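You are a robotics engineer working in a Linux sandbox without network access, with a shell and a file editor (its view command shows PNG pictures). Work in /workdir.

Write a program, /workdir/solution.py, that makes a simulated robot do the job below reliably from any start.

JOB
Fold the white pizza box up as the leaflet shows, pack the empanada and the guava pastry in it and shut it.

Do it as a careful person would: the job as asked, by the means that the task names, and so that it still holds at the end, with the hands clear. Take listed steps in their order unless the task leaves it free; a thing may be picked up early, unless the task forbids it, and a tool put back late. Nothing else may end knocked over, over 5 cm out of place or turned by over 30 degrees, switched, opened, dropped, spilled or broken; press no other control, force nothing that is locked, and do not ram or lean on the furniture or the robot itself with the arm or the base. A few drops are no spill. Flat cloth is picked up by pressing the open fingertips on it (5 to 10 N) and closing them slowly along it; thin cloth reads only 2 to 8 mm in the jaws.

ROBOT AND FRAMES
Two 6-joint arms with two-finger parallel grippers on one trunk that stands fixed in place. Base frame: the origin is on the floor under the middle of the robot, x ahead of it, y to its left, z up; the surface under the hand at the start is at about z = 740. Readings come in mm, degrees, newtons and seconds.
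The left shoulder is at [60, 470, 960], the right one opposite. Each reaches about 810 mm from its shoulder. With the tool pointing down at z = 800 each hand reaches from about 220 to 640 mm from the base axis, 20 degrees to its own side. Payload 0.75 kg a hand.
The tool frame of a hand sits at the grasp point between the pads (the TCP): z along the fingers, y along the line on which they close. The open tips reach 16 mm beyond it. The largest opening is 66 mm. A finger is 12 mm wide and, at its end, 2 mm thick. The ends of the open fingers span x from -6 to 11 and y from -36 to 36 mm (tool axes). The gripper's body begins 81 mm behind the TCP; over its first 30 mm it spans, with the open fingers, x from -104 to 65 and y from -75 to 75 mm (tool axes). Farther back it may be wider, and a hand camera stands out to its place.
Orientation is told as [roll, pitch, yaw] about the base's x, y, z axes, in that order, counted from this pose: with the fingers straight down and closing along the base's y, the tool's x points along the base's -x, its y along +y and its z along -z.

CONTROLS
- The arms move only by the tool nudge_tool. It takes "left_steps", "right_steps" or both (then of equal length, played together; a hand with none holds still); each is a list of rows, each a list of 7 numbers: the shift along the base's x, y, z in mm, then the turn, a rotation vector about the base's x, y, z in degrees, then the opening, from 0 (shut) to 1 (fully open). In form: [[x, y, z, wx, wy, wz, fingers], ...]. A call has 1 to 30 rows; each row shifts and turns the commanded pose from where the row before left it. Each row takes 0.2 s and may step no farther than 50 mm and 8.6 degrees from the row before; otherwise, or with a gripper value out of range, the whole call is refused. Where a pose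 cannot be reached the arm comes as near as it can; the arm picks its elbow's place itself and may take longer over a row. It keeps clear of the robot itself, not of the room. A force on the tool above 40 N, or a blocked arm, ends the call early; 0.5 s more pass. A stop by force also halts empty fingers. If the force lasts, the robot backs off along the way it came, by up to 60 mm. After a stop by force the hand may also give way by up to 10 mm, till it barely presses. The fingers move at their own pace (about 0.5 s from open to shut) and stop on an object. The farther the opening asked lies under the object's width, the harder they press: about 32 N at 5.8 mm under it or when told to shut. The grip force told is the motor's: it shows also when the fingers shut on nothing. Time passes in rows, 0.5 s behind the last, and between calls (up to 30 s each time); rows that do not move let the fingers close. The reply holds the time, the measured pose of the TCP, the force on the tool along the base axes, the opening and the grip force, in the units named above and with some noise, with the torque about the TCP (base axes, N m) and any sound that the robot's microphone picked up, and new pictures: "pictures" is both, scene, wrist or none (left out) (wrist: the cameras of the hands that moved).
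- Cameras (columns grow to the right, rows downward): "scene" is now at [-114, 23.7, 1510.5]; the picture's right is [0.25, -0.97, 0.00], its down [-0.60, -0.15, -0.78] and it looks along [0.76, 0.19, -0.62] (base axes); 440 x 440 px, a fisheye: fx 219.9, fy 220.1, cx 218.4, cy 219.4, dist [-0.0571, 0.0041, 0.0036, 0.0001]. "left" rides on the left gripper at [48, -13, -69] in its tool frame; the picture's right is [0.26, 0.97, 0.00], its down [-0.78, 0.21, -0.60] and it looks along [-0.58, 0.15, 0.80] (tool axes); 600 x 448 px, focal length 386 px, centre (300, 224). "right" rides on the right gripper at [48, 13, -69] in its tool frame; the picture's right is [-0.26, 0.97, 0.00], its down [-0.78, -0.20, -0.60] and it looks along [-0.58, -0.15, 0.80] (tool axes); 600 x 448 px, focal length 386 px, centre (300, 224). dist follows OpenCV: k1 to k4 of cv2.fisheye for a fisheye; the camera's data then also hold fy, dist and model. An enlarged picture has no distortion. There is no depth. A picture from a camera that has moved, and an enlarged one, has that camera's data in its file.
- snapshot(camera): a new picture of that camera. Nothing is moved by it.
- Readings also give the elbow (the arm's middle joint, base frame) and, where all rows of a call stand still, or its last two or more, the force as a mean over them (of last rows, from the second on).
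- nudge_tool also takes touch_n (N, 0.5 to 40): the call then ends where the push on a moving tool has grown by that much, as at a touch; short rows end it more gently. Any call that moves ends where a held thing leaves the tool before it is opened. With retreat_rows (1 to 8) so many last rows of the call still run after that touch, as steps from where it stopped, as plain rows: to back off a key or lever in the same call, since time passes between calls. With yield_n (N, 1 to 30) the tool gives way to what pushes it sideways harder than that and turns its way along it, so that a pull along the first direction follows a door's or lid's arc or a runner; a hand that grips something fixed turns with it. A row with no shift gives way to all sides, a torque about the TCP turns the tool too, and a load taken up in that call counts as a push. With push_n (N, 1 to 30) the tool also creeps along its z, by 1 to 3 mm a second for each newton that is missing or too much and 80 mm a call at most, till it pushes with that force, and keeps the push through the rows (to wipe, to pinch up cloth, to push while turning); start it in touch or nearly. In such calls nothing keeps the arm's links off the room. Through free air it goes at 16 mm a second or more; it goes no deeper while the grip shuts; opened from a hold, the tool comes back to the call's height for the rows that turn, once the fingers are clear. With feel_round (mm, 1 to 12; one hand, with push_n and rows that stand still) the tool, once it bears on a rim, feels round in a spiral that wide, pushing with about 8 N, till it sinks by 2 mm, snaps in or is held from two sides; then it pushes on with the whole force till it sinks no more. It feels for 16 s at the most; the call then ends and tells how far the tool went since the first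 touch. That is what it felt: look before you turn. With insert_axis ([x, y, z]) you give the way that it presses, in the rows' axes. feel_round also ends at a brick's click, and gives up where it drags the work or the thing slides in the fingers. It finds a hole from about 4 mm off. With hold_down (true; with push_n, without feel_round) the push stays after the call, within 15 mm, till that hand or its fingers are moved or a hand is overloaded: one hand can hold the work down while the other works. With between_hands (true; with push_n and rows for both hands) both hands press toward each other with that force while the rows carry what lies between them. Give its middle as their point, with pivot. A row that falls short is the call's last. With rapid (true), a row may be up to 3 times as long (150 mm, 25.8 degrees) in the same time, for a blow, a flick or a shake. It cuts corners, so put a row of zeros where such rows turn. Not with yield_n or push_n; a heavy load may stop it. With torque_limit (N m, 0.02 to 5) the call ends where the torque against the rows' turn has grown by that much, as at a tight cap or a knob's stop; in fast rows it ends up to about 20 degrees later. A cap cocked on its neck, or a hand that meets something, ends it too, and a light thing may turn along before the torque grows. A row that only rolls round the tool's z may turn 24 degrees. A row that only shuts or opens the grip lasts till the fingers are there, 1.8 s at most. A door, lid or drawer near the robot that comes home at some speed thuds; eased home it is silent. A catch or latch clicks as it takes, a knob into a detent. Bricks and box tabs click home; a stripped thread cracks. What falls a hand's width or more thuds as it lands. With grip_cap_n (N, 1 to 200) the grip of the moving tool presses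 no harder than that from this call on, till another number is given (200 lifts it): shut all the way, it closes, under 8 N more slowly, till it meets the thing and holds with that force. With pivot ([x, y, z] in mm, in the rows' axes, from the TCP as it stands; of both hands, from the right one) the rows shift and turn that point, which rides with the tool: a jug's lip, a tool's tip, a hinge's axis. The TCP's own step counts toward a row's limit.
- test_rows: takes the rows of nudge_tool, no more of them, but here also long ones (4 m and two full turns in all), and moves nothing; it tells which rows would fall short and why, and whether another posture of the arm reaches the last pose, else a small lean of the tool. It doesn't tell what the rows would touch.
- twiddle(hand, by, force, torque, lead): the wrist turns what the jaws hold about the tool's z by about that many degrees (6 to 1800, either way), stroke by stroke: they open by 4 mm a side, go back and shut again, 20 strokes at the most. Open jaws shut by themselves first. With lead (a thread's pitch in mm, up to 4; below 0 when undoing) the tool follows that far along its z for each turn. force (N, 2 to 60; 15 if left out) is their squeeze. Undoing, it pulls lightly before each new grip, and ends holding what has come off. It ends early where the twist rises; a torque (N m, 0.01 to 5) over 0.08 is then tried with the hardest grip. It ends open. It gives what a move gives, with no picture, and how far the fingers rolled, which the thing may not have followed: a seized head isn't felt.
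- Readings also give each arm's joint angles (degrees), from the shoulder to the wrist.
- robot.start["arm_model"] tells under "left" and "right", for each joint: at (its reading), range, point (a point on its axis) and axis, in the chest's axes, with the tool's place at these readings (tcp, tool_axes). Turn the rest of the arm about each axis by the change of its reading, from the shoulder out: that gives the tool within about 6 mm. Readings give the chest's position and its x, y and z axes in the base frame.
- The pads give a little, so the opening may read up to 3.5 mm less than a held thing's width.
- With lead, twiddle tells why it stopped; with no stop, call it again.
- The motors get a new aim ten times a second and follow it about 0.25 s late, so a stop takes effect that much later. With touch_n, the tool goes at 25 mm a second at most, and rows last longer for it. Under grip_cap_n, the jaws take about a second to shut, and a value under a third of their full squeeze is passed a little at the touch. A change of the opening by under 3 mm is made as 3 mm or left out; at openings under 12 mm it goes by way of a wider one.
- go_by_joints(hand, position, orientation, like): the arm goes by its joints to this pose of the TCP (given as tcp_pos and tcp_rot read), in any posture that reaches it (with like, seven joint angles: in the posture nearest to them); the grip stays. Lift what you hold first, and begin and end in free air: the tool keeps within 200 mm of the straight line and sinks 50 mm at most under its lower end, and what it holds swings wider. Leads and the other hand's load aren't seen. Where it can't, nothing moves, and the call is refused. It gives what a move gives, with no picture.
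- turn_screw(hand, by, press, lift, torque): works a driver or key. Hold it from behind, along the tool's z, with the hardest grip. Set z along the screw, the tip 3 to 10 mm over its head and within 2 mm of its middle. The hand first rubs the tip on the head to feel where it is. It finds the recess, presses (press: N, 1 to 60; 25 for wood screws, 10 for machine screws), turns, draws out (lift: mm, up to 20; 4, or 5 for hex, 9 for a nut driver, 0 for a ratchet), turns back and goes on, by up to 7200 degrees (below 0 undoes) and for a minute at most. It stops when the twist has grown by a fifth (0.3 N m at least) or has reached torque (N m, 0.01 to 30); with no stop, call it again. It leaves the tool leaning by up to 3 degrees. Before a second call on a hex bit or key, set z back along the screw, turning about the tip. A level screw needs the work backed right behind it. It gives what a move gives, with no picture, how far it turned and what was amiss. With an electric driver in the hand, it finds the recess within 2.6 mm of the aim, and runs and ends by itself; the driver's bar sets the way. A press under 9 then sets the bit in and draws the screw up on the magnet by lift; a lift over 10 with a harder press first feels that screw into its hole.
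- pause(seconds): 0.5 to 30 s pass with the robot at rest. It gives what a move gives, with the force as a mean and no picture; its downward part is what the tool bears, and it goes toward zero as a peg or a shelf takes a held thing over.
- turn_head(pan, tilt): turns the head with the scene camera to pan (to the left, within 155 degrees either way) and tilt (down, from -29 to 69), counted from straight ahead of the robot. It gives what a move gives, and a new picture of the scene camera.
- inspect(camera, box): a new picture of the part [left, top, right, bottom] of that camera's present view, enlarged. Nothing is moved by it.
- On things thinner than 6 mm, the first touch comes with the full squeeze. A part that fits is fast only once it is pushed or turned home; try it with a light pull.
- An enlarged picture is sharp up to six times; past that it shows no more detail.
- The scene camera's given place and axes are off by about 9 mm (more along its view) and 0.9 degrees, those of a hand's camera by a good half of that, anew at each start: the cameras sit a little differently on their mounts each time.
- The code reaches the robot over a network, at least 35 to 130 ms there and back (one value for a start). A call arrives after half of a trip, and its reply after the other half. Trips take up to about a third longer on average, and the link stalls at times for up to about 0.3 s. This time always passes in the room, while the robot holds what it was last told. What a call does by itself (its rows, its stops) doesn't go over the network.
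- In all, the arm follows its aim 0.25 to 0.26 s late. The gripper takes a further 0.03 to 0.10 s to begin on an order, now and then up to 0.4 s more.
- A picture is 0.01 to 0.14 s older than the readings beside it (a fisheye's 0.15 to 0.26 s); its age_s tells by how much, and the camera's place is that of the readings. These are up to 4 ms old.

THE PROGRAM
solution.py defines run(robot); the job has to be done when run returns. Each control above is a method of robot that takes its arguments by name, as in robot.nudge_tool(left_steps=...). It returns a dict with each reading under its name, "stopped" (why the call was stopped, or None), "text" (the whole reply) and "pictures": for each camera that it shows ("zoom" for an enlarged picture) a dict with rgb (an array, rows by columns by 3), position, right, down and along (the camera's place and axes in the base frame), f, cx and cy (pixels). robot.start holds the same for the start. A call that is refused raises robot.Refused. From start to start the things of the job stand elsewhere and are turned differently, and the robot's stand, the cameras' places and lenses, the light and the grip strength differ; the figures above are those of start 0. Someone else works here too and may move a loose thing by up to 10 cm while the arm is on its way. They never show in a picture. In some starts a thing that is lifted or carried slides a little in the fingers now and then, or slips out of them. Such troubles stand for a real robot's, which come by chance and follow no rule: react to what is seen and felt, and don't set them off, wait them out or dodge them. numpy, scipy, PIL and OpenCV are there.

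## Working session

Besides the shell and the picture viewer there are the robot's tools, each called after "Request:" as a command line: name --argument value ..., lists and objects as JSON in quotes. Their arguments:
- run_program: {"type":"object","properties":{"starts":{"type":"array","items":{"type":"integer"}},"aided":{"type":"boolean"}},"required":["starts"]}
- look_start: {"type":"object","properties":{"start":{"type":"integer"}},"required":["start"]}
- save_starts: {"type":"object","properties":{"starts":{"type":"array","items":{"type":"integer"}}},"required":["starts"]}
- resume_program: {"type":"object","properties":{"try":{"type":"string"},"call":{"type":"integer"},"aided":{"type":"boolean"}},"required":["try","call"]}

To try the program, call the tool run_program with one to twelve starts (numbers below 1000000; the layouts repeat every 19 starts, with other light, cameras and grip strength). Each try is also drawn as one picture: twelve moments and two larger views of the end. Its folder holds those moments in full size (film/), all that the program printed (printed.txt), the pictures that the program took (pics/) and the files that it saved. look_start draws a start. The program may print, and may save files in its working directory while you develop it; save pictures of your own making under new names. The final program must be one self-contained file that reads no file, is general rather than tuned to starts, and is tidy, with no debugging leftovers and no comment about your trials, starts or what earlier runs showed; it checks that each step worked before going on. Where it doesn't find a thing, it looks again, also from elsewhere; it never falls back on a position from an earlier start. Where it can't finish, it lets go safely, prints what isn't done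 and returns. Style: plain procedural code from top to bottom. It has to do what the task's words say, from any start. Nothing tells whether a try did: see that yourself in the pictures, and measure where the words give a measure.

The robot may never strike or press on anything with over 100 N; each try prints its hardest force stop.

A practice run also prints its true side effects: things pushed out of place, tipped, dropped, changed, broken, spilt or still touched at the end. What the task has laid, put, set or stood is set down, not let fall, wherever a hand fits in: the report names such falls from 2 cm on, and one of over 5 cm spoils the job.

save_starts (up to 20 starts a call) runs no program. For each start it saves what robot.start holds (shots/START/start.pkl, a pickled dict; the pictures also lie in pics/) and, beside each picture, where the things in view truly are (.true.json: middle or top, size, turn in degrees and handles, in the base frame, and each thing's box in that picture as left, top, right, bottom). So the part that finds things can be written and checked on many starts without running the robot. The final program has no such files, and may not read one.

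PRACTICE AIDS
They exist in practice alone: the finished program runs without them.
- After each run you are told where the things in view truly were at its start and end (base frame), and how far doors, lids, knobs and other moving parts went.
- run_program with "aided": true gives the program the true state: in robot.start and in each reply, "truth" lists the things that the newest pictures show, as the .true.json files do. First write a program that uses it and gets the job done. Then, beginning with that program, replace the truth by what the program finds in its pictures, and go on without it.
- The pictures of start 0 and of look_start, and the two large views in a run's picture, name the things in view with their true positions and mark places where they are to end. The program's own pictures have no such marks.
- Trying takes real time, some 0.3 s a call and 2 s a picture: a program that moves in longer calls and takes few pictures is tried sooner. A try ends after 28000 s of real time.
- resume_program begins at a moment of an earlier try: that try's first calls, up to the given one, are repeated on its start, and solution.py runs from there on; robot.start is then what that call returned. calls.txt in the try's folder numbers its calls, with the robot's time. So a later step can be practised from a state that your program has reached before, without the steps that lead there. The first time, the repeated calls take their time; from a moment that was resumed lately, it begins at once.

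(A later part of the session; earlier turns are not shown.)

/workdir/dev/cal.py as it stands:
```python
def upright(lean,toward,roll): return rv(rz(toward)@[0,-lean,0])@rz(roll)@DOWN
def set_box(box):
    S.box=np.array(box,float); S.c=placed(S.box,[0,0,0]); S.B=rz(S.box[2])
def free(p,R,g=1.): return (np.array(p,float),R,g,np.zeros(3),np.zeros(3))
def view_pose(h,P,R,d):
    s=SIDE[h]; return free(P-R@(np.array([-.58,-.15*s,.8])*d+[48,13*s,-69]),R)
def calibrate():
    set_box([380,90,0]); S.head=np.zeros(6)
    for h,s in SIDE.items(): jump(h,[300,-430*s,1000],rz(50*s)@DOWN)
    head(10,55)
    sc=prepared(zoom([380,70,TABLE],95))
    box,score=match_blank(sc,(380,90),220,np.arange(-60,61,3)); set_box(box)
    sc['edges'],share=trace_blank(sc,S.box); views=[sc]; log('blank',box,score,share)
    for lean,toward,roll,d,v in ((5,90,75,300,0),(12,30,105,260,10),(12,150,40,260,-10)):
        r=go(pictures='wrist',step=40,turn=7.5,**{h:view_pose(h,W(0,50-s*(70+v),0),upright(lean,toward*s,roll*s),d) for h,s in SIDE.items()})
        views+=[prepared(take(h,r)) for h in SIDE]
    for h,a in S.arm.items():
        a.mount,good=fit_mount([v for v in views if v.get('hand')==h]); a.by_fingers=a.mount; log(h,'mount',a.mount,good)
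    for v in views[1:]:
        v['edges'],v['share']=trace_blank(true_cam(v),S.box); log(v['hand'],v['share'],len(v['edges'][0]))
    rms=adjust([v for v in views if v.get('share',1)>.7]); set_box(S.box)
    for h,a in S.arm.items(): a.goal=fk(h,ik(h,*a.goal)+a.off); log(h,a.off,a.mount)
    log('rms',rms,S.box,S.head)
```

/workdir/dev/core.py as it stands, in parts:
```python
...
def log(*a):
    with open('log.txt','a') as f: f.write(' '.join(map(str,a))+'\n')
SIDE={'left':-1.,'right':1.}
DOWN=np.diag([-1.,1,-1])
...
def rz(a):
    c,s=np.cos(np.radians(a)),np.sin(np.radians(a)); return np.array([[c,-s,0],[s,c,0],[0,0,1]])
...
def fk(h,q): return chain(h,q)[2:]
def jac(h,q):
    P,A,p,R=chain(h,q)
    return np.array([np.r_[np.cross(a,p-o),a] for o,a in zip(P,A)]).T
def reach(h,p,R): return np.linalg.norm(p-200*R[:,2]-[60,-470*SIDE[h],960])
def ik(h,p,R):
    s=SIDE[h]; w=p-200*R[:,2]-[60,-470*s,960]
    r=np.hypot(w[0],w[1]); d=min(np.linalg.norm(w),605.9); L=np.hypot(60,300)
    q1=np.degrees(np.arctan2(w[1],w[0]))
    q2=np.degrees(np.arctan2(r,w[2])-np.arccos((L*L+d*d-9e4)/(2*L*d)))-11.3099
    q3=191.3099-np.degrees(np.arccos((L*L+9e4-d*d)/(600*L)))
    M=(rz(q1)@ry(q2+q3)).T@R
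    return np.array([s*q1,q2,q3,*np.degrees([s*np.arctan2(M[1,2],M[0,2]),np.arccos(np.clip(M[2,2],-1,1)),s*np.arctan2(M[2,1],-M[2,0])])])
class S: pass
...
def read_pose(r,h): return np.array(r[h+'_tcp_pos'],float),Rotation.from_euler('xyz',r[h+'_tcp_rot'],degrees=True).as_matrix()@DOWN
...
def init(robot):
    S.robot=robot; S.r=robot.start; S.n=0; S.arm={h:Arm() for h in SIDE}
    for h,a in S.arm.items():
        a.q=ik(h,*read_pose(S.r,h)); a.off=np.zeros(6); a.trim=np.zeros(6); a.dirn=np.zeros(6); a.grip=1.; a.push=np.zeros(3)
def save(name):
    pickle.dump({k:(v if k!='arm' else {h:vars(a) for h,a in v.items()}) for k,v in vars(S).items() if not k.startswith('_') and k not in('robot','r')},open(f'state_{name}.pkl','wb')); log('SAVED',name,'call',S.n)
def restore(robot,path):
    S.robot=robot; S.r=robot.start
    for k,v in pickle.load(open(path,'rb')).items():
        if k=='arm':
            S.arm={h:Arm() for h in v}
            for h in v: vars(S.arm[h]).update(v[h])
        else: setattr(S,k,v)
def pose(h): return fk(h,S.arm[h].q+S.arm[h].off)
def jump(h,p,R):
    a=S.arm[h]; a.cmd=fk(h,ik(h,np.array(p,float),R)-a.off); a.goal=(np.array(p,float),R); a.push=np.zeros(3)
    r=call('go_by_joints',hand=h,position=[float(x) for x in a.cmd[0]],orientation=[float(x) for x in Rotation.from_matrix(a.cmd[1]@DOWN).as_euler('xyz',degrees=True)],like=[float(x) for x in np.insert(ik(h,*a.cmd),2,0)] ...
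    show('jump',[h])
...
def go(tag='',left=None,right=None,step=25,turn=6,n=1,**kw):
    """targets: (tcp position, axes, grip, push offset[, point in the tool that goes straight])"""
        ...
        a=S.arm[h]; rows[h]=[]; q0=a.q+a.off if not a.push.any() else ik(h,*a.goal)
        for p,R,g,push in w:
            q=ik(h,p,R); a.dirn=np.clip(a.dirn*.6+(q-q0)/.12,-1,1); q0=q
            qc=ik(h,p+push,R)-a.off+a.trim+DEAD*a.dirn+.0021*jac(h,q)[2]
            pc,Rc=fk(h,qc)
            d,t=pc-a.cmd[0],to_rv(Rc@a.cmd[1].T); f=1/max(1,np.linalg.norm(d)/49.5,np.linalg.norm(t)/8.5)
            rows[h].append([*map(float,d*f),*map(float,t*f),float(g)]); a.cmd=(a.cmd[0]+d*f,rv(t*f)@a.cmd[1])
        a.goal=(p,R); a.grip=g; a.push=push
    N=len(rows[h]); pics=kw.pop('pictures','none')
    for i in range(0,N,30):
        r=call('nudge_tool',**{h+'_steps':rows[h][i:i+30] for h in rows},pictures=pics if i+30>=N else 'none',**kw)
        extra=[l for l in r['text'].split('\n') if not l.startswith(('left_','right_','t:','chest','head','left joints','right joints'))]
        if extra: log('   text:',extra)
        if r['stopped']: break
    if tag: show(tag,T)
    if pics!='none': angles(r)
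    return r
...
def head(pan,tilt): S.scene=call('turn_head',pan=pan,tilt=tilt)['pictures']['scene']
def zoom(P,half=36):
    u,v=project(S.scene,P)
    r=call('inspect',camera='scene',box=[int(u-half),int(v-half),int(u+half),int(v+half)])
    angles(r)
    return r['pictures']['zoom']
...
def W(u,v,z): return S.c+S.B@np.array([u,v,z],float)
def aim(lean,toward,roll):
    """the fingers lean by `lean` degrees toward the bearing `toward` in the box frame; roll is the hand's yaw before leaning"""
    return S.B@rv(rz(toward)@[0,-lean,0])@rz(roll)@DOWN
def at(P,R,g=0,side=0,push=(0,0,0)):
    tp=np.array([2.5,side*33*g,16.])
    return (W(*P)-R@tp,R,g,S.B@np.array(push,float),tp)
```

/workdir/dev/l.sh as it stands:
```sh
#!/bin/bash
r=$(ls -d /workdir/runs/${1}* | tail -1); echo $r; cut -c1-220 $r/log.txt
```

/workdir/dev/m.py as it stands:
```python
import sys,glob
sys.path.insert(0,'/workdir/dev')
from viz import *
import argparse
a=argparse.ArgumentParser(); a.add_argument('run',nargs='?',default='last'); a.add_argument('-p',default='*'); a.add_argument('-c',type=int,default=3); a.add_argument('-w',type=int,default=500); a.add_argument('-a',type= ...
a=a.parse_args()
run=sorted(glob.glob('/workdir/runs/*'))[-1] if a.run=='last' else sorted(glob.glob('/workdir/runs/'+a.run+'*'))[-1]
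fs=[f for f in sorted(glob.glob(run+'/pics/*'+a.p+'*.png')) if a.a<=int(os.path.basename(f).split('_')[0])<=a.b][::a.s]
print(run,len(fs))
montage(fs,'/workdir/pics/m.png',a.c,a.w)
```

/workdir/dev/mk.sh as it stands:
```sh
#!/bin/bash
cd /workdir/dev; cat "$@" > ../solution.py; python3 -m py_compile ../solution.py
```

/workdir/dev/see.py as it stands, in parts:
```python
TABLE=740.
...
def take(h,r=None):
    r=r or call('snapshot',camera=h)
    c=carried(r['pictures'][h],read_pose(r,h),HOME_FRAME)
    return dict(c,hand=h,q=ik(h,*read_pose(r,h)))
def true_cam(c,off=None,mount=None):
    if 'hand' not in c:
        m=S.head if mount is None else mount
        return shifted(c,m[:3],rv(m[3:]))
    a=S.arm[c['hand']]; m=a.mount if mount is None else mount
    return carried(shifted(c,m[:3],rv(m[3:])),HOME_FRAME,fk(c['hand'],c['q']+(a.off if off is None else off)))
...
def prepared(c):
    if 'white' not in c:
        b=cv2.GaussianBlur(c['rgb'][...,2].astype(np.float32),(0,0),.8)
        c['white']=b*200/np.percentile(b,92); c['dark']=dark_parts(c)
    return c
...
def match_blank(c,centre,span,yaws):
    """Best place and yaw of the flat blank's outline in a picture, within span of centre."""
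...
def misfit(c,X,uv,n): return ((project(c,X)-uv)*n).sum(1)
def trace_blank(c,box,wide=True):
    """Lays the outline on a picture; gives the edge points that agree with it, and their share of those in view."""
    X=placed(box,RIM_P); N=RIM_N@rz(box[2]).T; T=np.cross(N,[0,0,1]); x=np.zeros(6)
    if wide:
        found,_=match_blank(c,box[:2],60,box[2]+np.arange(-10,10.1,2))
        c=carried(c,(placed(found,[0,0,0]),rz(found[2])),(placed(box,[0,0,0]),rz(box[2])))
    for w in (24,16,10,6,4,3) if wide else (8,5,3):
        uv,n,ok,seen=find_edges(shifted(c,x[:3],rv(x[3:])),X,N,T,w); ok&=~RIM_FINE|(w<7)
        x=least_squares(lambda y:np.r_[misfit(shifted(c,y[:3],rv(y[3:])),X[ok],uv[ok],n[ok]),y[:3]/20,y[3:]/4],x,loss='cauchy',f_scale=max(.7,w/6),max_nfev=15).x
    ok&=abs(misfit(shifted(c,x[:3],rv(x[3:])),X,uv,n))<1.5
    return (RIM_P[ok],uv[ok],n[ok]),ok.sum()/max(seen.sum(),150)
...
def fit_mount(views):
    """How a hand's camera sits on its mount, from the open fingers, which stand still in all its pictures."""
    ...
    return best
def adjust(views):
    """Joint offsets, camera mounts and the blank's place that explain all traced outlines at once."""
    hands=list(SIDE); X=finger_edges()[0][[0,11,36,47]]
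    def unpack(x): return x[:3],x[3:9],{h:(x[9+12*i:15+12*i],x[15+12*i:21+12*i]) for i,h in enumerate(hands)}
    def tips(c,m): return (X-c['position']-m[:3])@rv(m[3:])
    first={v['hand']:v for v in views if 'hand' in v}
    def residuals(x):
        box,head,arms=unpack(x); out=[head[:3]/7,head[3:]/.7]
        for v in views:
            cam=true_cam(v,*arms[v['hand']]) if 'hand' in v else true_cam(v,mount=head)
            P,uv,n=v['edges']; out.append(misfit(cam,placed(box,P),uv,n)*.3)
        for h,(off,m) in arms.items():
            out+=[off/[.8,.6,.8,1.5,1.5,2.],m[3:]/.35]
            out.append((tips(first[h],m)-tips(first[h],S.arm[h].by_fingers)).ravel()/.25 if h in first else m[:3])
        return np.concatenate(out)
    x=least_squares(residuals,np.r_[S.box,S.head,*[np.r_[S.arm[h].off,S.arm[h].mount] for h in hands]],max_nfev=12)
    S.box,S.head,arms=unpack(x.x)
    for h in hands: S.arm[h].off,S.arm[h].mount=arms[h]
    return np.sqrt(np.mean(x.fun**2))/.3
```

```bash
cd /workdir/dev; python3 - <<'E'
s=open('core.py').read()
s=s.replace("""        if r['stopped']: break
    if tag""","""        if r['stopped'] or 'now the measured' in r['text']:
            for h in rows:
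                a=S.arm[h]; a.cmd=read_pose(r,h); a.goal=pose(h); a.push=np.zeros(3)
            break
    if tag""")
s=s.replace("""def at(P,R,g=0,side=0,push=(0,0,0)):
    tp=np.array([2.5,side*33*g,16.])""","""def at(P,R,g=0,side=0,push=(0,0,0),w=None,x=3.4):
    tp=np.array([x,side*(33*g if w is None else w/2),16.])""")
s=s.replace("""    N=len(rows[h]); pics=kw.pop('pictures','none')
""","""    pics=kw.pop('pictures','none')
    for h in rows: rows[h]+=[[0,0,0,0,0,0,rows[h][-1][6]]]*kw.get('rest',0)
    kw.pop('rest',0); N=len(rows[h])
""")
open('core.py','w').write(s)
s=open('see.py').read()
s=s.replace("out+=[off/[.8,.6,.8,1.5,1.5,2.],m[3:]/.35]","out+=[off/[2,1.5,2,4,3,4.],m[3:]/.35,jac(h,TYPICAL)[:3]@np.radians(off)/4]")
s=s.replace("def adjust(views):","TYPICAL=np.array([40,22,95,5,62,-20.])\ndef adjust(views):")
open('see.py','w').write(s)
s=open('cal.py').read()
s=s[:s.index('def view_pose')]+'''def view_pose(h,P,R,d):
    s=SIDE[h]; p=P-R@(np.array([-.58,-.15*s,.8])*d+[48,13*s,-69]); home=np.array([60,-470*s,0])
    while reach(h,p,R)>555: p=p+5*np.r_[(home-p)[:2],0]/np.linalg.norm((home-p)[:2])
    return free(p,R)
def calibrate():
    set_box([380,90,0]); S.head=np.zeros(6)
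    for h,s in SIDE.items(): jump(h,[300,-430*s,1000],rz(50*s)@DOWN)
    head(10,55)
    sc=prepared(zoom([380,70,TABLE],95))
    box,score=match_blank(sc,(380,90),220,np.arange(-60,61,3)); set_box(box)
    sc['edges'],share=trace_blank(sc,S.box); views=[sc]; log('blank',box,score,share)
    for i,(lean,toward,roll,d,v) in enumerate(((5,90,75,330,0),(12,150,35,270,-10),(15,20,110,280,20))):
        r=go(pictures='wrist',step=40,turn=7.5,rest=1,**{h:view_pose(h,W(0,50-s*(70+v),0),upright(lean,toward*s,roll*s),d) for h,s in SIDE.items()})
        for h,a in S.arm.items():
            v=prepared(take(h,r)); views.append(v)
            if i!=1: a.mount,good=fit_mount([v for v in views if v.get('hand')==h]); a.by_fingers=a.mount; log(h,'mount',a.mount,good)
            v['edges'],v['share']=trace_blank(true_cam(v),S.box,i==0); log(h,'%.2f'%v['share'],len(v['edges'][0]))
            a.goal=fk(h,ik(h,*a.goal)-a.off)
        rms=adjust([v for v in views if v.get('share',1)>.7]); set_box(S.box)
        for h,a in S.arm.items(): a.goal=fk(h,ik(h,*a.goal)+a.off); log(h,a.off,a.mount)
        log('rms',rms,S.box,S.head)
'''
s=s.replace("trace_blank(true_cam(v),S.box,i==0)","trace_blank(true_cam(v),S.box,i==0,(24,16,10,6,4,3))")
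open('cal.py','w').write(s)
s=open('see.py').read()
s=s.replace("def trace_blank(c,box,wide=True):","def trace_blank(c,box,wide=True,widths=(24,16,10,6,4,3)):").replace("for w in (24,16,10,6,4,3) if wide else (8,5,3):","for w in widths:")
open('see.py','w').write(s)
E
cat > e6.py <<'E'
def run(robot):
    init(robot); calibrate()
    go('away',right=at((0,-170,120),aim(15,90,90),1),left=at((-76,0,25),aim(2,180,-90),1,1),step=40)
    save('a')
    go('dn',left=[at((-76,0,6),aim(2,180,-90),1,1),at((-76,0,2.9),aim(2,180,-90),1,1,push=(0,0,-4))],step=8,pictures='wrist',rest=1)
    go('close',left=at((-76,0,2.9),aim(2,180,-90),.6,1,push=(0,0,-4),w=56),n=4,grip_cap_n=8,pictures='wrist')
    for a in (12,28,45):
        go('rot%d'%a,left=at((-76,0,3.5),aim(a,180,-90),.6,1,push=(0,0,-4),w=53),turn=4,pictures='wrist')
    zoom(W(-80,0,20))
    go('open',left=at((-76,0,3.5),aim(45,180,-90),1,1,push=(0,0,-4)),n=3,pictures='wrist')
    go('up',left=at((-60,0,70),aim(45,180,-90),1,1),pictures='wrist')
    zoom(W(-80,0,20))
E
./mk.sh core.py see.py cal.py e6.py
```

```text
(no output)
```

Request:
run_program --starts '[9]' --aided true

```text
start 9: the program ran to its end; ended at 27 s after 17 calls; force stops 0; side effects: none; picture: runs/010_start9/film.png
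truly, at the start (base frame, mm): white pizza box middle [366.0, 150.0, 741.0], turned -13.0 degrees; empanada middle [306.0, -184.0, 755.0], turned -84.0 degrees; white pizza box inside top [367.0, 152.0, 743.0], turned -13.0 degrees; guava pastry middle [406.0, -183.0, 755.0], turned -94.0 degrees; small baking sheet middle [356.0, -184.0, 744.0], turned -90.0 degrees; white pizza box inner wall middle [330.0, -11.0, 741.0], turned to 0.0 degrees (shut 90.0, open 0.0); white pizza box wall top middle [336.0, 16.0, 741.0], turned to -0.0 degrees (shut 90.0, open 0.0); white pizza box front wall middle [342.0, 42.0, 741.0], turned to -0.0 degrees (shut 90.0, open 0.0); white pizza box right front ear middle [444.0, 17.0, 741.0], turned to -0.0 degrees (shut 90.0, open 0.0); white pizza box left side middle [263.0, 174.0, 741.0], turned to 0.0 degrees (shut 90.0, open 0.0); white pizza box left front ear middle [239.0, 64.0, 741.0], turned to -0.0 degrees (shut 90.0, open 0.0); white pizza box back wall middle [391.0, 258.0, 741.0], turned to -0.0 degrees (shut 90.0, open 0.0); white pizza box right side middle [469.0, 127.0, 741.0], turned to 0.0 degrees (shut 90.0, open 0.0); white pizza box left back ear middle [288.0, 281.0, 741.0], turned to 0.0 degrees (shut 90.0, open 0.0); white pizza box right back ear middle [494.0, 235.0, 741.0], turned to 0.0 degrees (shut 90.0, open 0.0); white pizza box lid middle [414.0, 361.0, 741.0], turned to 0.0 degrees (shut 90.0, open 0.0)
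truly, at the end (base frame, mm): white pizza box middle [361.0, 153.0, 742.0], turned -13.0 degrees; empanada middle [306.0, -184.0, 755.0], turned -84.0 degrees; white pizza box inside top [362.0, 154.0, 743.0], turned -13.0 degrees; guava pastry middle [406.0, -183.0, 755.0], turned -94.0 degrees; white pizza box left side middle [258.0, 177.0, 742.0], turned to 0.1 degrees (shut 90.0, open 0.0); white pizza box inner wall middle [323.0, -8.0, 742.0], turned to -0.0 degrees (shut 90.0, open 0.0); white pizza box wall top middle [329.0, 18.0, 742.0], turned to -0.0 degrees (shut 90.0, open 0.0); white pizza box front wall middle [335.0, 45.0, 742.0], turned to 0.0 degrees (shut 90.0, open 0.0); white pizza box left front ear middle [232.0, 68.0, 742.0], turned to 0.0 degrees (shut 90.0, open 0.0); white pizza box left back ear middle [284.0, 284.0, 742.0], turned to 0.1 degrees (shut 90.0, open 0.0); white pizza box back wall middle [387.0, 260.0, 742.0], turned to -0.0 degrees (shut 90.0, open 0.0); white pizza box right front ear middle [438.0, 19.0, 741.0], turned to -0.0 degrees (shut 90.0, open 0.0); white pizza box right side middle [464.0, 128.0, 742.0], turned to -0.0 degrees (shut 90.0, open 0.0); small baking sheet middle [356.0, -184.0, 744.0], turned -90.0 degrees; white pizza box right back ear middle [489.0, 235.0, 742.0], turned to 0.0 degrees (shut 90.0, open 0.0); white pizza box left lid wing middle [319.0, 388.0, 742.0], turned to 0.0 degrees (shut 90.0, open 0.0)
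truly, parts that move: white pizza box inner wall turns from 90 (shut) to 0 (open) degrees: 0 at the start, 0 to 0 on the way, -0 at the end; white pizza box wall top turns from 90 (shut) to 0 (open) degrees: -0 at the start, -0 to -0 on the way, -0 at the end; white pizza box front wall turns from 90 (shut) to 0 (open) degrees: -0 at the start, -0 to -0 on the way, 0 at the end; white pizza box right front ear turns from 90 (shut) to 0 (open) degrees: -0 at the start, -0 to -0 on the way, -0 at the end; white pizza box left side turns from 90 (shut) to 0 (open) degrees: 0 at the start, 0 to 0.1 on the way, 0.1 at the end; white pizza box left front ear turns from 90 (shut) to 0 (open) degrees: -0 at the start, -0 to -0 on the way, 0 at the end; white pizza box back wall turns from 90 (shut) to 0 (open) degrees: -0 at the start, -0 to 0.1 on the way, -0 at the end; white pizza box right side turns from 90 (shut) to 0 (open) degrees: 0 at the start, 0 to 0 on the way, -0 at the end
```

```bash
cd /workdir; dev/l.sh
```

```text
/workdir/runs/010_start9
1 jump l at [-79.2 339.5 254.8] err [ 0.8 -0.5 -5.2] F [ 8.1 -2.1  2.8] w 65.9 reach 343 
2 jump r at [ -79.8 -518.4  255. ] err [ 0.2  1.6 -5. ] F [6.9 1.  2.3] w 65.9 reach 342 
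     > 4 box ([366.0, 150.0, 741.0], -13.0, 0) RS? LFE? RFE? FW? WT? IW?
blank [371. 147. -12.] 253.8556365966797 0.9876288659793815
     > 5 box ([366.0, 150.0, 741.0], -13.0, 0) RS? RBE? RW?
left mount [ 0.6 -1.   6.2 -0.5 -0.3  0. ] 1.0
left 1.00 314
right mount [-8.5 -2.  11.6 -0.1 -0.5  0.1] 0.9861111111111112
right 1.00 430
left [ 0.6  0.3  0.2 -0.6 -0.2  2. ] [ 0.  -0.8  5.9 -0.3  0.1  0. ]
right [-0.   0.5 -0.2  0.  -0.7 -0.6] [-9.2 -2.  11.2 -0.1  0.   0.1]
rms 0.4263946519302841 [366.9 151.6 -12.6] [-8.5  3.1  3.7 -0.2 -0.3  0.3]
     > 6 box ([366.0, 150.0, 741.0], -13.0, 0) RS? RBE?
left 1.00 224
right 0.99 296
left [ 0.7 -0.4  1.  -1.1  0.1  2.3] [ 0.8 -0.8  6.3 -0.4 -0.5  0. ]
right [ 0.6  0.6 -0.5 -0.4  0.   0. ] [-8.3 -2.3 11.6 -0.3 -0.7  0.1]
rms 0.5275554686260433 [361.5 152.6 -12.5] [-12.3   3.    4.7  -0.2  -0.2   0.4]
     > 7 box ([366.0, 150.0, 741.0], -13.0, 0) LS? RS? RBE?
left mount [ 0.6 -1.   6.2 -0.5 -0.3  0. ] 1.0
left 0.97 379
right mount [-8.5 -2.1 11.6 -0.2 -0.6  0.1] 1.0
right 0.99 371
left [ 0.5 -0.4  0.9 -1.   0.2  2. ] [ 0.6 -0.9  6.2 -0.4 -0.3  0. ]
right [ 0.8  0.6 -0.6 -0.5  0.1  0.3] [-8.4 -2.5 11.6 -0.4 -0.7  0.1]
rms 0.49919178874189923 [361.2 153.  -12.6] [-12.7   3.6   4.6  -0.2  -0.2   0.3]
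8 away l at [-75.5   0.2  23.9] err [ 0.5  0.2 -1.1] F [-5.7  5.7  1. ] w 65.9 reach 361 
8 away r at [   0.7 -169.9  115.7] err [ 0.7  0.1 -4.3] F [ 4.8 11.2 -2.9] w 65.9 reach 490 
SAVED a call 8
9 dn l at [-75.2  -1.4   3.5] err [ 0.8 -1.4  0.6] F [-2.9  2.6 20.6] w 65.1 reach 361 
     > 9 box ([367.0, 150.0, 741.0], -13.0, 0) LID? FLAP? RW?
10 close l at [-71.   -1.7   3.3] err [ 5.  -1.7  0.4] F [-4.8  6.4 12.6] w 41.3 reach 366 
     > 10 box ([364.0, 150.0, 741.0], -13.0, 0) LID? FLAP? RW?
11 rot12 l at [-72.5  -2.2   2.2] err [ 3.5 -2.2 -1.3] F [-6.8  4.3  8. ] w 41.3 reach 395 
     > 11 box ([364.0, 150.0, 741.0], -13.0, 0) LID? FLAP? RW?
12 rot28 l at [-73.9  -2.    0.9] err [ 2.1 -2.  -2.6] F [-6.6  4.1  5.8] w 41.3 reach 442 
     > 12 box ([363.0, 150.0, 741.0], -13.0, 0) LID? FLAP? RW?
13 rot45 l at [-76.   -1.1  -0.1] err [ 0.  -1.1 -3.6] F [-7.8  3.9  6.4] w 41.3 reach 491 
     > 13 box ([362.0, 152.0, 741.0], -13.0, 0) LID? FLAP? RW?
     > 14 box ([362.0, 152.0, 741.0], -13.0, 0) LID? FLAP? RW?
15 open l at [-74.2  -2.8   3.9] err [ 1.8 -2.8  0.4] F [13.6 -6.3  3.5] w 65.6 reach 487 
     > 15 box ([362.0, 152.0, 741.0], -13.0, 0) LID? FLAP? RW?
16 up l at [-61.3   1.5  64.5] err [-1.3  1.5 -5.5] F [-1.5  0.7 -4.1] w 65.9 reach 499 
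     > 16 box ([361.0, 153.0, 742.0], -13.0, 0) LID? FLAP? RW?
     > 17 box ([361.0, 153.0, 742.0], -13.0, 0) LID? FLAP? RW?
```

```bash
cd /workdir; python3 dev/m.py -p left -a 8 -c 3 -w 520
```

```text
/workdir/runs/010_start9 8
```

View /workdir/pics/m.png

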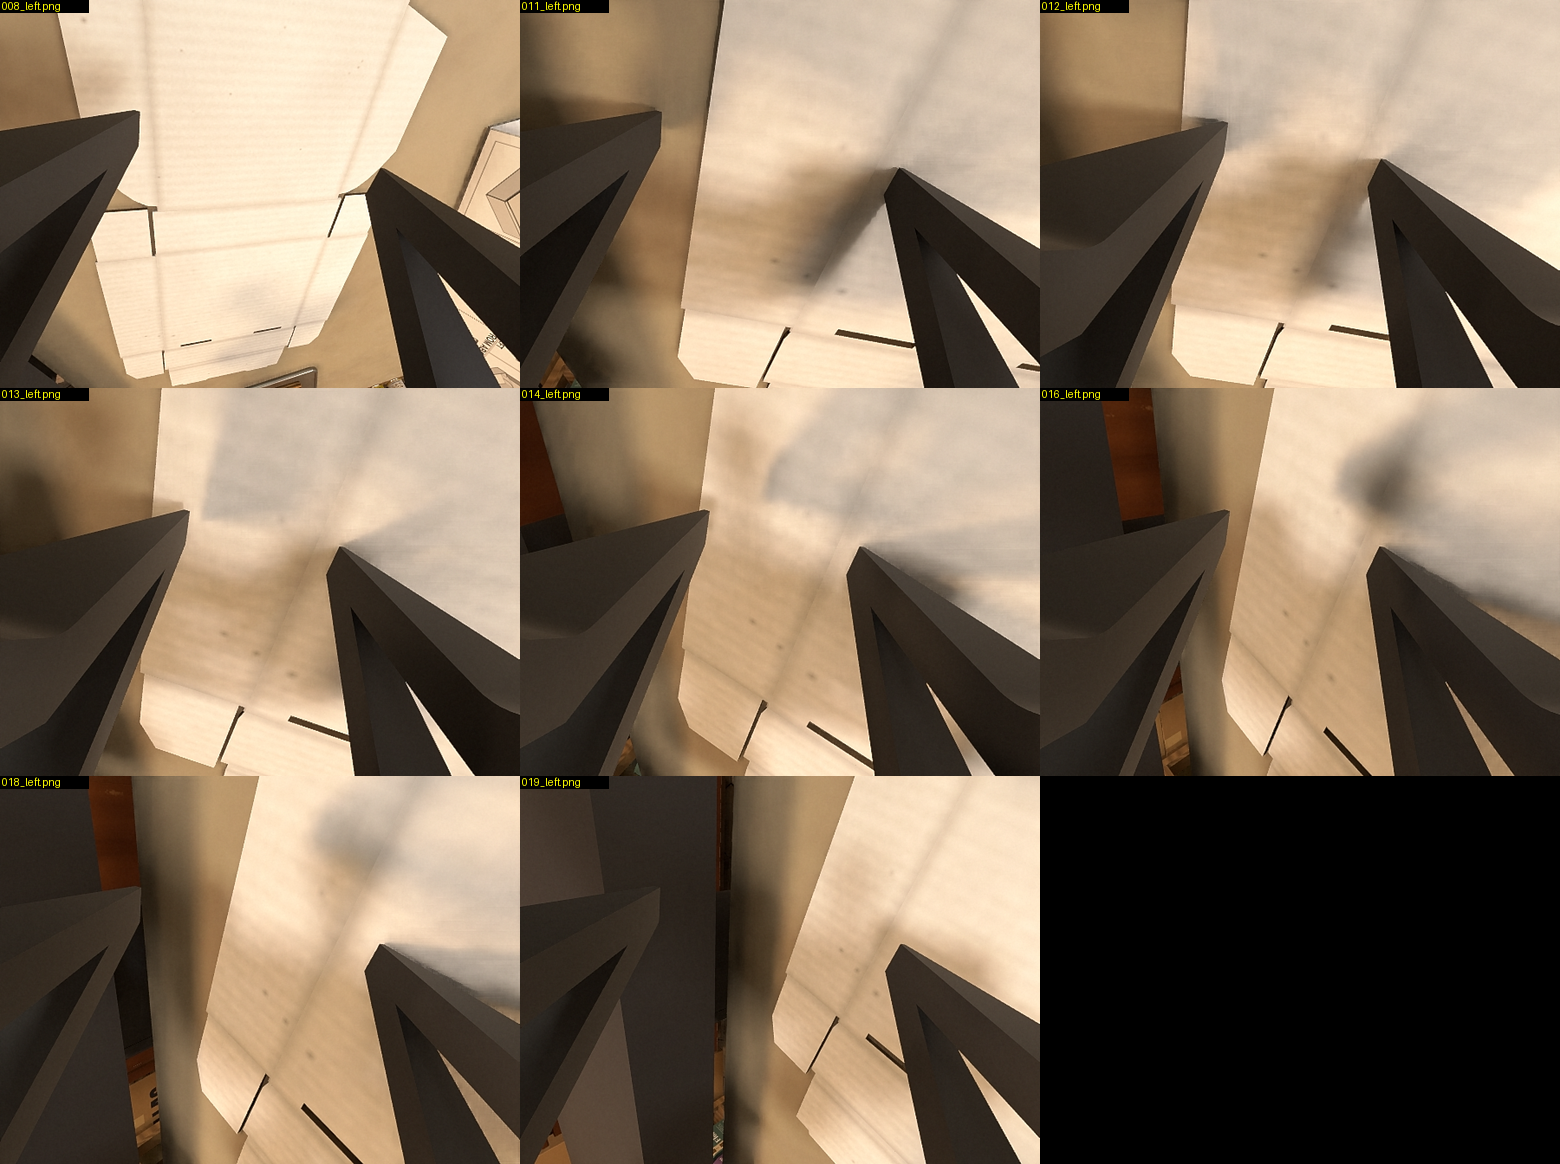

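```bash
cd /workdir/dev; cat > e6.py <<'E'
def run(robot):
    restore(robot,'/workdir/runs/010_start9/state_a.pkl')
    R0=aim(-2.7,180,-90)
    go('dn',left=[at((-76,0,6),R0,1,1),at((-76,0,2.9),R0,1,1,push=(0,0,-3))],step=8,pictures='wrist',rest=1)
    go('close',left=at((-76,0,2.9),R0,.6,1,push=(0,0,-3),w=56),n=4,grip_cap_n=8,pictures='wrist')
    for a in (12,28,45):
        go('rot%d'%a,left=at((-76,0,3.5),aim(a,180,-90),.6,1,push=(0,0,-4),w=53),turn=4,pictures='wrist')
    zoom(W(-80,0,20))
    go('open',left=at((-76,0,3.5),aim(45,180,-90),1,1,push=(0,0,-4)),n=3,pictures='wrist')
    go('up',left=at((-60,0,70),aim(45,180,-90),1,1),pictures='wrist')
    zoom(W(-80,0,20))
E
./mk.sh core.py see.py cal.py e6.py
```

```text
(no output)
```

Request:
resume_program --try "010_start9" --call 8 --aided true

```text
start 9: the program ran to its end; ended at 27 s after 9 calls; force stops 0; side effects: none; picture: runs/011_start9/film.png
truly, at the start (base frame, mm): white pizza box middle [366.0, 150.0, 741.0], turned -13.0 degrees; empanada middle [306.0, -184.0, 755.0], turned -84.0 degrees; white pizza box inside top [367.0, 152.0, 743.0], turned -13.0 degrees; guava pastry middle [406.0, -183.0, 755.0], turned -94.0 degrees; small baking sheet middle [356.0, -184.0, 744.0], turned -90.0 degrees; white pizza box inner wall middle [330.0, -11.0, 741.0], turned to 0.0 degrees (shut 90.0, open 0.0); white pizza box wall top middle [336.0, 16.0, 741.0], turned to -0.0 degrees (shut 90.0, open 0.0); white pizza box front wall middle [342.0, 42.0, 741.0], turned to -0.0 degrees (shut 90.0, open 0.0); white pizza box right front ear middle [444.0, 17.0, 741.0], turned to -0.0 degrees (shut 90.0, open 0.0); white pizza box left side middle [263.0, 174.0, 741.0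], turned to 0.0 degrees (shut 90.0, open 0.0); white pizza box left front ear middle [239.0, 64.0, 741.0], turned to -0.0 degrees (shut 90.0, open 0.0); white pizza box back wall middle [391.0, 258.0, 741.0], turned to -0.0 degrees (shut 90.0, open 0.0); white pizza box right side middle [469.0, 127.0, 741.0], turned to 0.0 degrees (shut 90.0, open 0.0); white pizza box left back ear middle [288.0, 281.0, 741.0], turned to 0.0 degrees (shut 90.0, open 0.0); white pizza box right back ear middle [494.0, 235.0, 741.0], turned to 0.0 degrees (shut 90.0, open 0.0); white pizza box lid middle [414.0, 361.0, 741.0], turned to 0.0 degrees (shut 90.0, open 0.0)
truly, at the end (base frame, mm): white pizza box middle [365.0, 151.0, 741.0], turned -13.0 degrees; empanada middle [306.0, -184.0, 755.0], turned -84.0 degrees; white pizza box inside top [366.0, 152.0, 743.0], turned -13.0 degrees; guava pastry middle [406.0, -183.0, 755.0], turned -94.0 degrees; white pizza box left side middle [262.0, 174.0, 742.0], turned to 0.1 degrees (shut 90.0, open 0.0); white pizza box inner wall middle [328.0, -10.0, 742.0], turned to -0.0 degrees (shut 90.0, open 0.0); white pizza box wall top middle [334.0, 16.0, 742.0], turned to -0.0 degrees (shut 90.0, open 0.0); white pizza box front wall middle [340.0, 43.0, 742.0], turned to 0.0 degrees (shut 90.0, open 0.0); white pizza box left back ear middle [287.0, 282.0, 742.0], turned to 0.1 degrees (shut 90.0, open 0.0); white pizza box left front ear middle [237.0, 65.0, 742.0], turned to 0.0 degrees (shut 90.0, open 0.0); white pizza box back wall middle [390.0, 259.0, 741.0], turned to 0.0 degrees (shut 90.0, open 0.0); white pizza box right front ear middle [443.0, 17.0, 742.0], turned to 0.0 degrees (shut 90.0, open 0.0); white pizza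 box right side middle [468.0, 127.0, 741.0], turned to -0.0 degrees (shut 90.0, open 0.0); small baking sheet middle [356.0, -184.0, 744.0], turned -90.0 degrees; white pizza box right back ear middle [493.0, 234.0, 742.0], turned to 0.0 degrees (shut 90.0, open 0.0); white pizza box left lid wing middle [321.0, 386.0, 741.0], turned to 0.0 degrees (shut 90.0, open 0.0)
truly, parts that move: white pizza box inner wall turns from 90 (shut) to 0 (open) degrees: 0 at the start, 0 to 0 on the way, -0 at the end; white pizza box wall top turns from 90 (shut) to 0 (open) degrees: -0 at the start, -0 to -0 on the way, -0 at the end; white pizza box front wall turns from 90 (shut) to 0 (open) degrees: -0 at the start, -0 to -0 on the way, 0 at the end; white pizza box right front ear turns from 90 (shut) to 0 (open) degrees: -0 at the start, -0 to -0 on the way, 0 at the end; white pizza box left side turns from 90 (shut) to 0 (open) degrees: 0 at the start, 0 to 0.1 on the way, 0.1 at the end; white pizza box left front ear turns from 90 (shut) to 0 (open) degrees: -0 at the start, -0 to -0 on the way, 0 at the end; white pizza box back wall turns from 90 (shut) to 0 (open) degrees: -0 at the start, -0 to -0 on the way, 0 at the end; white pizza box right side turns from 90 (shut) to 0 (open) degrees: 0 at the start, 0 to 0 on the way, -0 at the end
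```

```bash
cd /workdir; dev/l.sh;  python3 dev/m.py -p left -a 1 -c 4 -w 400
```

```text
/workdir/runs/011_start9
   text: ["left hand out of reach, approached as far as the arm can: row 3 (row 3: the arm would meet the robot's body; short by 4.0 mm and 1.0 degrees)"]
9 dn l at [-76.7   0.6   7. ] err [-0.7  0.6  4.1] F [ 2.9 -1.6  4.1] w 65.9 reach 350 
     > 9 box ([366.0, 150.0, 741.0], -13.0, 0) LID? FLAP? RW?
10 close l at [-76.1   0.3   7.2] err [-0.1  0.3  4.3] F [-5.3  4.2  3.1] w 45.1 reach 354 
     > 10 box ([366.0, 150.0, 741.0], -13.0, 0) LID? FLAP? RW?
11 rot12 l at [-77.7   0.8   6.4] err [-1.7  0.8  2.9] F [-7.5  4.   2.4] w 38.9 reach 394 
     > 11 box ([366.0, 150.0, 741.0], -13.0, 0) LID? FLAP? RW?
12 rot28 l at [-77.6   1.1   6.7] err [-1.6  1.1  3.2] F [-8.8  4.   2.1] w 38.9 reach 443 
     > 12 box ([366.0, 150.0, 741.0], -13.0, 0) LID? FLAP? RW?
13 rot45 l at [-79.1   1.7   7.2] err [-3.1  1.7  3.7] F [-10.2   5.2   3.5] w 38.9 reach 490 
     > 13 box ([366.0, 150.0, 741.0], -13.0, 0) LID? FLAP? RW?
     > 14 box ([366.0, 150.0, 741.0], -13.0, 0) LID? FLAP? RW?
15 open l at [-80.7   1.7   4.4] err [-4.7  1.7  0.9] F [11.4 -5.  -5.5] w 65.9 reach 487 
     > 15 box ([365.0, 151.0, 741.0], -13.0, 0) LID? FLAP? RW?
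16 up l at [-62.9   2.2  73.5] err [-2.9  2.2  3.5] F [-2.5  1.  -5.8] w 65.9 reach 500 
     > 16 box ([365.0, 151.0, 741.0], -13.0, 0) LID? FLAP? RW?
     > 17 box ([365.0, 151.0, 741.0], -13.0, 0) LID? FLAP? RW?
/workdir/runs/011_start9 7
```

View /workdir/pics/m.png

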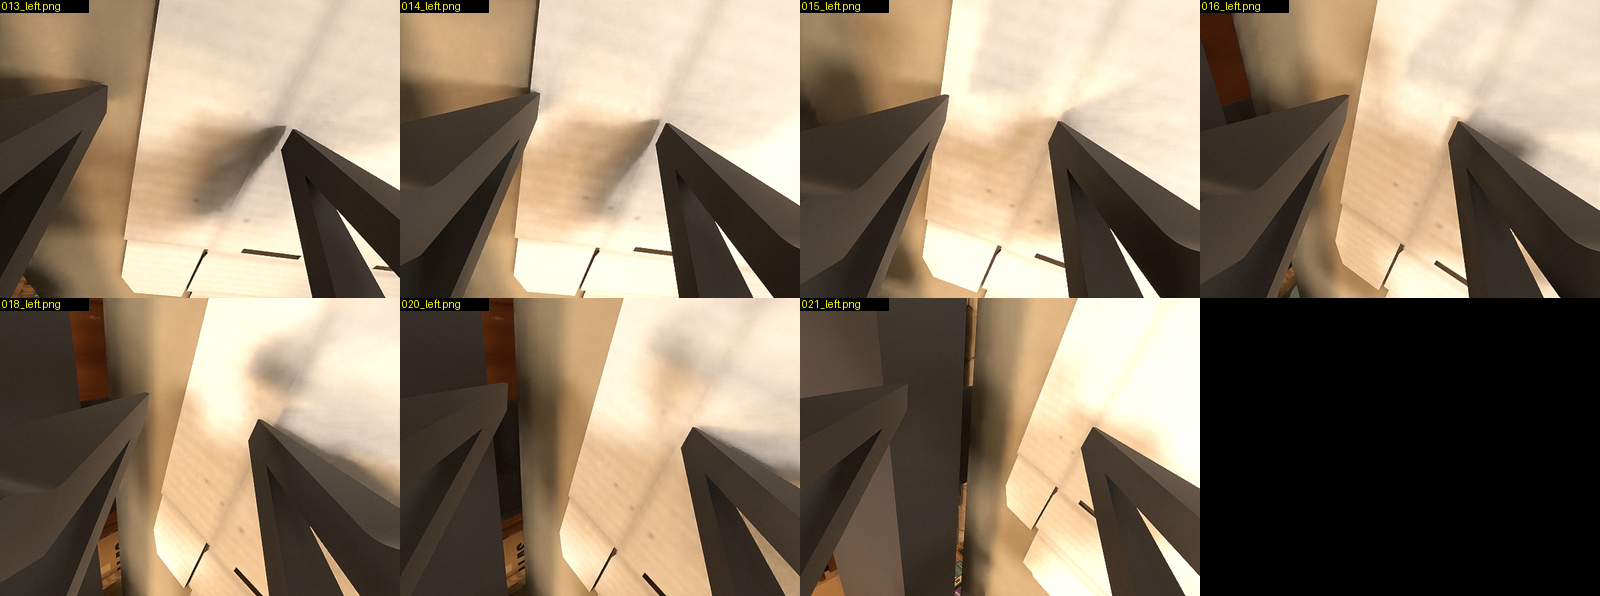

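```bash
cd /workdir/dev; sed -i "s/if r\['stopped'\] or 'now the measured' in r\['text'\]:/if r['stopped'] or 'now the measured' in r['text'] or 'out of reach' in r['text']:/" core.py; cat > e6.py <<'E'
def run(robot):
    restore(robot,'/workdir/runs/010_start9/state_a.pkl')
    R0=aim(-2.7,0,-90)
    go('pre',left=at((76,0,25),R0,1,-1),step=40)
    go('dn',left=[at((76,0,6),R0,1,-1),at((76,0,2.9),R0,1,-1,push=(0,0,-5))],step=8,pictures='wrist',rest=1)
    go('close',left=at((76,0,2.9),R0,.6,-1,push=(0,0,-5),w=56),n=6,grip_cap_n=8,pictures='wrist')
    for a in (12,28,45):
        go('rot%d'%a,left=at((76,0,3.5),aim(a,0,-90),.6,-1,push=(0,0,-5),w=53),turn=4,pictures='wrist')
    go('open',left=at((76,0,3.5),aim(45,0,-90),1,-1,push=(0,0,-4)),n=3,pictures='wrist')
    go('up',left=at((60,0,70),aim(45,0,-90),1,-1),pictures='wrist')
E
./mk.sh core.py see.py cal.py e6.py
```

```text
(no output)
```

Request:
resume_program --try "010_start9" --call 8 --aided true

```text
start 9: the program ran to its end; ended at 29 s after 8 calls; force stops 0; side effects: none; picture: runs/012_start9/film.png
truly, at the start (base frame, mm): white pizza box middle [366.0, 150.0, 741.0], turned -13.0 degrees; empanada middle [306.0, -184.0, 755.0], turned -84.0 degrees; white pizza box inside top [367.0, 152.0, 743.0], turned -13.0 degrees; guava pastry middle [406.0, -183.0, 755.0], turned -94.0 degrees; small baking sheet middle [356.0, -184.0, 744.0], turned -90.0 degrees; white pizza box inner wall middle [330.0, -11.0, 741.0], turned to 0.0 degrees (shut 90.0, open 0.0); white pizza box wall top middle [336.0, 16.0, 741.0], turned to -0.0 degrees (shut 90.0, open 0.0); white pizza box front wall middle [342.0, 42.0, 741.0], turned to -0.0 degrees (shut 90.0, open 0.0);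 white pizza box right front ear middle [444.0, 17.0, 741.0], turned to -0.0 degrees (shut 90.0, open 0.0); white pizza box left side middle [263.0, 174.0, 741.0], turned to 0.0 degrees (shut 90.0, open 0.0); white pizza box left front ear middle [239.0, 64.0, 741.0], turned to -0.0 degrees (shut 90.0, open 0.0); white pizza box back wall middle [391.0, 258.0, 741.0], turned to -0.0 degrees (shut 90.0, open 0.0); white pizza box right side middle [469.0, 127.0, 741.0], turned to 0.0 degrees (shut 90.0, open 0.0); white pizza box left back ear middle [288.0, 281.0, 741.0], turned to 0.0 degrees (shut 90.0, open 0.0); white pizza box right back ear middle [494.0, 235.0, 741.0], turned to 0.0 degrees (shut 90.0, open 0.0); white pizza box lid middle [414.0, 361.0, 741.0], turned to 0.0 degrees (shut 90.0, open 0.0)
truly, at the end (base frame, mm): white pizza box middle [367.0, 148.0, 741.0], turned -12.0 degrees; empanada middle [306.0, -184.0, 755.0], turned -84.0 degrees; white pizza box inside top [368.0, 149.0, 743.0], turned -12.0 degrees; guava pastry middle [406.0, -183.0, 755.0], turned -94.0 degrees; white pizza box right side middle [471.0, 125.0, 742.0], turned to 0.1 degrees (shut 90.0, open 0.0); white pizza box inner wall middle [332.0, -14.0, 742.0], turned to -0.0 degrees (shut 90.0, open 0.0); white pizza box wall top middle [338.0, 13.0, 742.0], turned to 0.0 degrees (shut 90.0, open 0.0); white pizza box front wall middle [343.0, 40.0, 742.0], turned to 0.0 degrees (shut 90.0, open 0.0); white pizza box right back ear middle [494.0, 233.0, 742.0], turned to 0.1 degrees (shut 90.0, open 0.0); white pizza box right front ear middle [446.0, 15.0, 742.0], turned to 0.1 degrees (shut 90.0, open 0.0); white pizza box back wall middle [391.0, 256.0, 741.0],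 turned to -0.0 degrees (shut 90.0, open 0.0); white pizza box left front ear middle [240.0, 61.0, 742.0], turned to 0.0 degrees (shut 90.0, open 0.0); white pizza box left side middle [264.0, 171.0, 741.0], turned to -0.0 degrees (shut 90.0, open 0.0); small baking sheet middle [356.0, -184.0, 744.0], turned -90.0 degrees; white pizza box left back ear middle [288.0, 278.0, 742.0], turned to 0.1 degrees (shut 90.0, open 0.0); white pizza box right lid wing middle [508.0, 341.0, 742.0], turned to 0.0 degrees (shut 90.0, open 0.0)
truly, parts that move: white pizza box inner wall turns from 90 (shut) to 0 (open) degrees: 0 at the start, 0 to 0 on the way, -0 at the end; white pizza box wall top turns from 90 (shut) to 0 (open) degrees: -0 at the start, -0 to -0 on the way, 0 at the end; white pizza box front wall turns from 90 (shut) to 0 (open) degrees: -0 at the start, -0 to -0 on the way, 0 at the end; white pizza box right front ear turns from 90 (shut) to 0 (open) degrees: -0 at the start, -0 to 0.1 on the way, 0.1 at the end; white pizza box left side turns from 90 (shut) to 0 (open) degrees: 0 at the start, 0 to 0 on the way, -0 at the end; white pizza box left front ear turns from 90 (shut) to 0 (open) degrees: -0 at the start, -0 to -0 on the way, 0 at the end; white pizza box back wall turns from 90 (shut) to 0 (open) degrees: -0 at the start, -0 to -0 on the way, -0 at the end; white pizza box right side turns from 90 (shut) to 0 (open) degrees: 0 at the start, 0 to 0.6 on the way, 0.1 at the end
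```

```bash
cd /workdir; dev/l.sh;  python3 dev/m.py -p left -a 1 -c 4 -w 400
```

```text
/workdir/runs/012_start9
9 pre l at [77.6  1.6 24.9] err [ 1.6  1.6 -0.1] F [-13.1   6.2   2.1] w 65.9 reach 543 
10 dn l at [77.4  1.1  3. ] err [1.4 1.1 0.1] F [-2.6  3.1 13.9] w 64.8 reach 542 
     > 10 box ([366.0, 150.0, 741.0], -13.0, 0) LBE? LID? FLAP? LW?
11 close l at [80.9 -0.1  3.3] err [ 4.9 -0.1  0.4] F [10.8 -4.2  0.7] w 44.0 reach 539 
     > 11 box ([367.0, 149.0, 741.0], -13.0, 0) RS=1 LID? FLAP? LW?
12 rot12 l at [80.  -0.1  2. ] err [ 4.  -0.1 -1.5] F [11.4 -4.2  1.3] w 38.6 reach 489 
     > 12 box ([366.0, 149.0, 741.0], -13.0, 0) LID? FLAP? LW?
13 rot28 l at [78.6 -0.8  0.7] err [ 2.6 -0.8 -2.8] F [ 7.7 -5.2 -0.7] w 38.6 reach 440 
     > 13 box ([366.0, 149.0, 741.0], -13.0, 0) LID? FLAP? LW?
14 rot45 l at [76.9 -0.8 -0.8] err [ 0.9 -0.8 -4.3] F [ 2.1 -0.2  2.4] w 38.9 reach 397 
     > 14 box ([367.0, 149.0, 741.0], -13.0, 0) LID? FLAP? LW?
15 open l at [79.1 -2.   2.4] err [ 3.1 -2.  -1.1] F [-4.1  2.2 -3.5] w 65.9 reach 400 
     > 15 box ([367.0, 148.0, 741.0], -12.0, 0) LID? FLAP? LW?
16 up l at [60.6 -0.8 67.7] err [ 0.6 -0.8 -2.3] F [ 7.3 -4.9 -5.4] w 65.9 reach 385 
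     > 16 box ([367.0, 148.0, 741.0], -12.0, 0) LID? FLAP? LW?
/workdir/runs/012_start9 7
```

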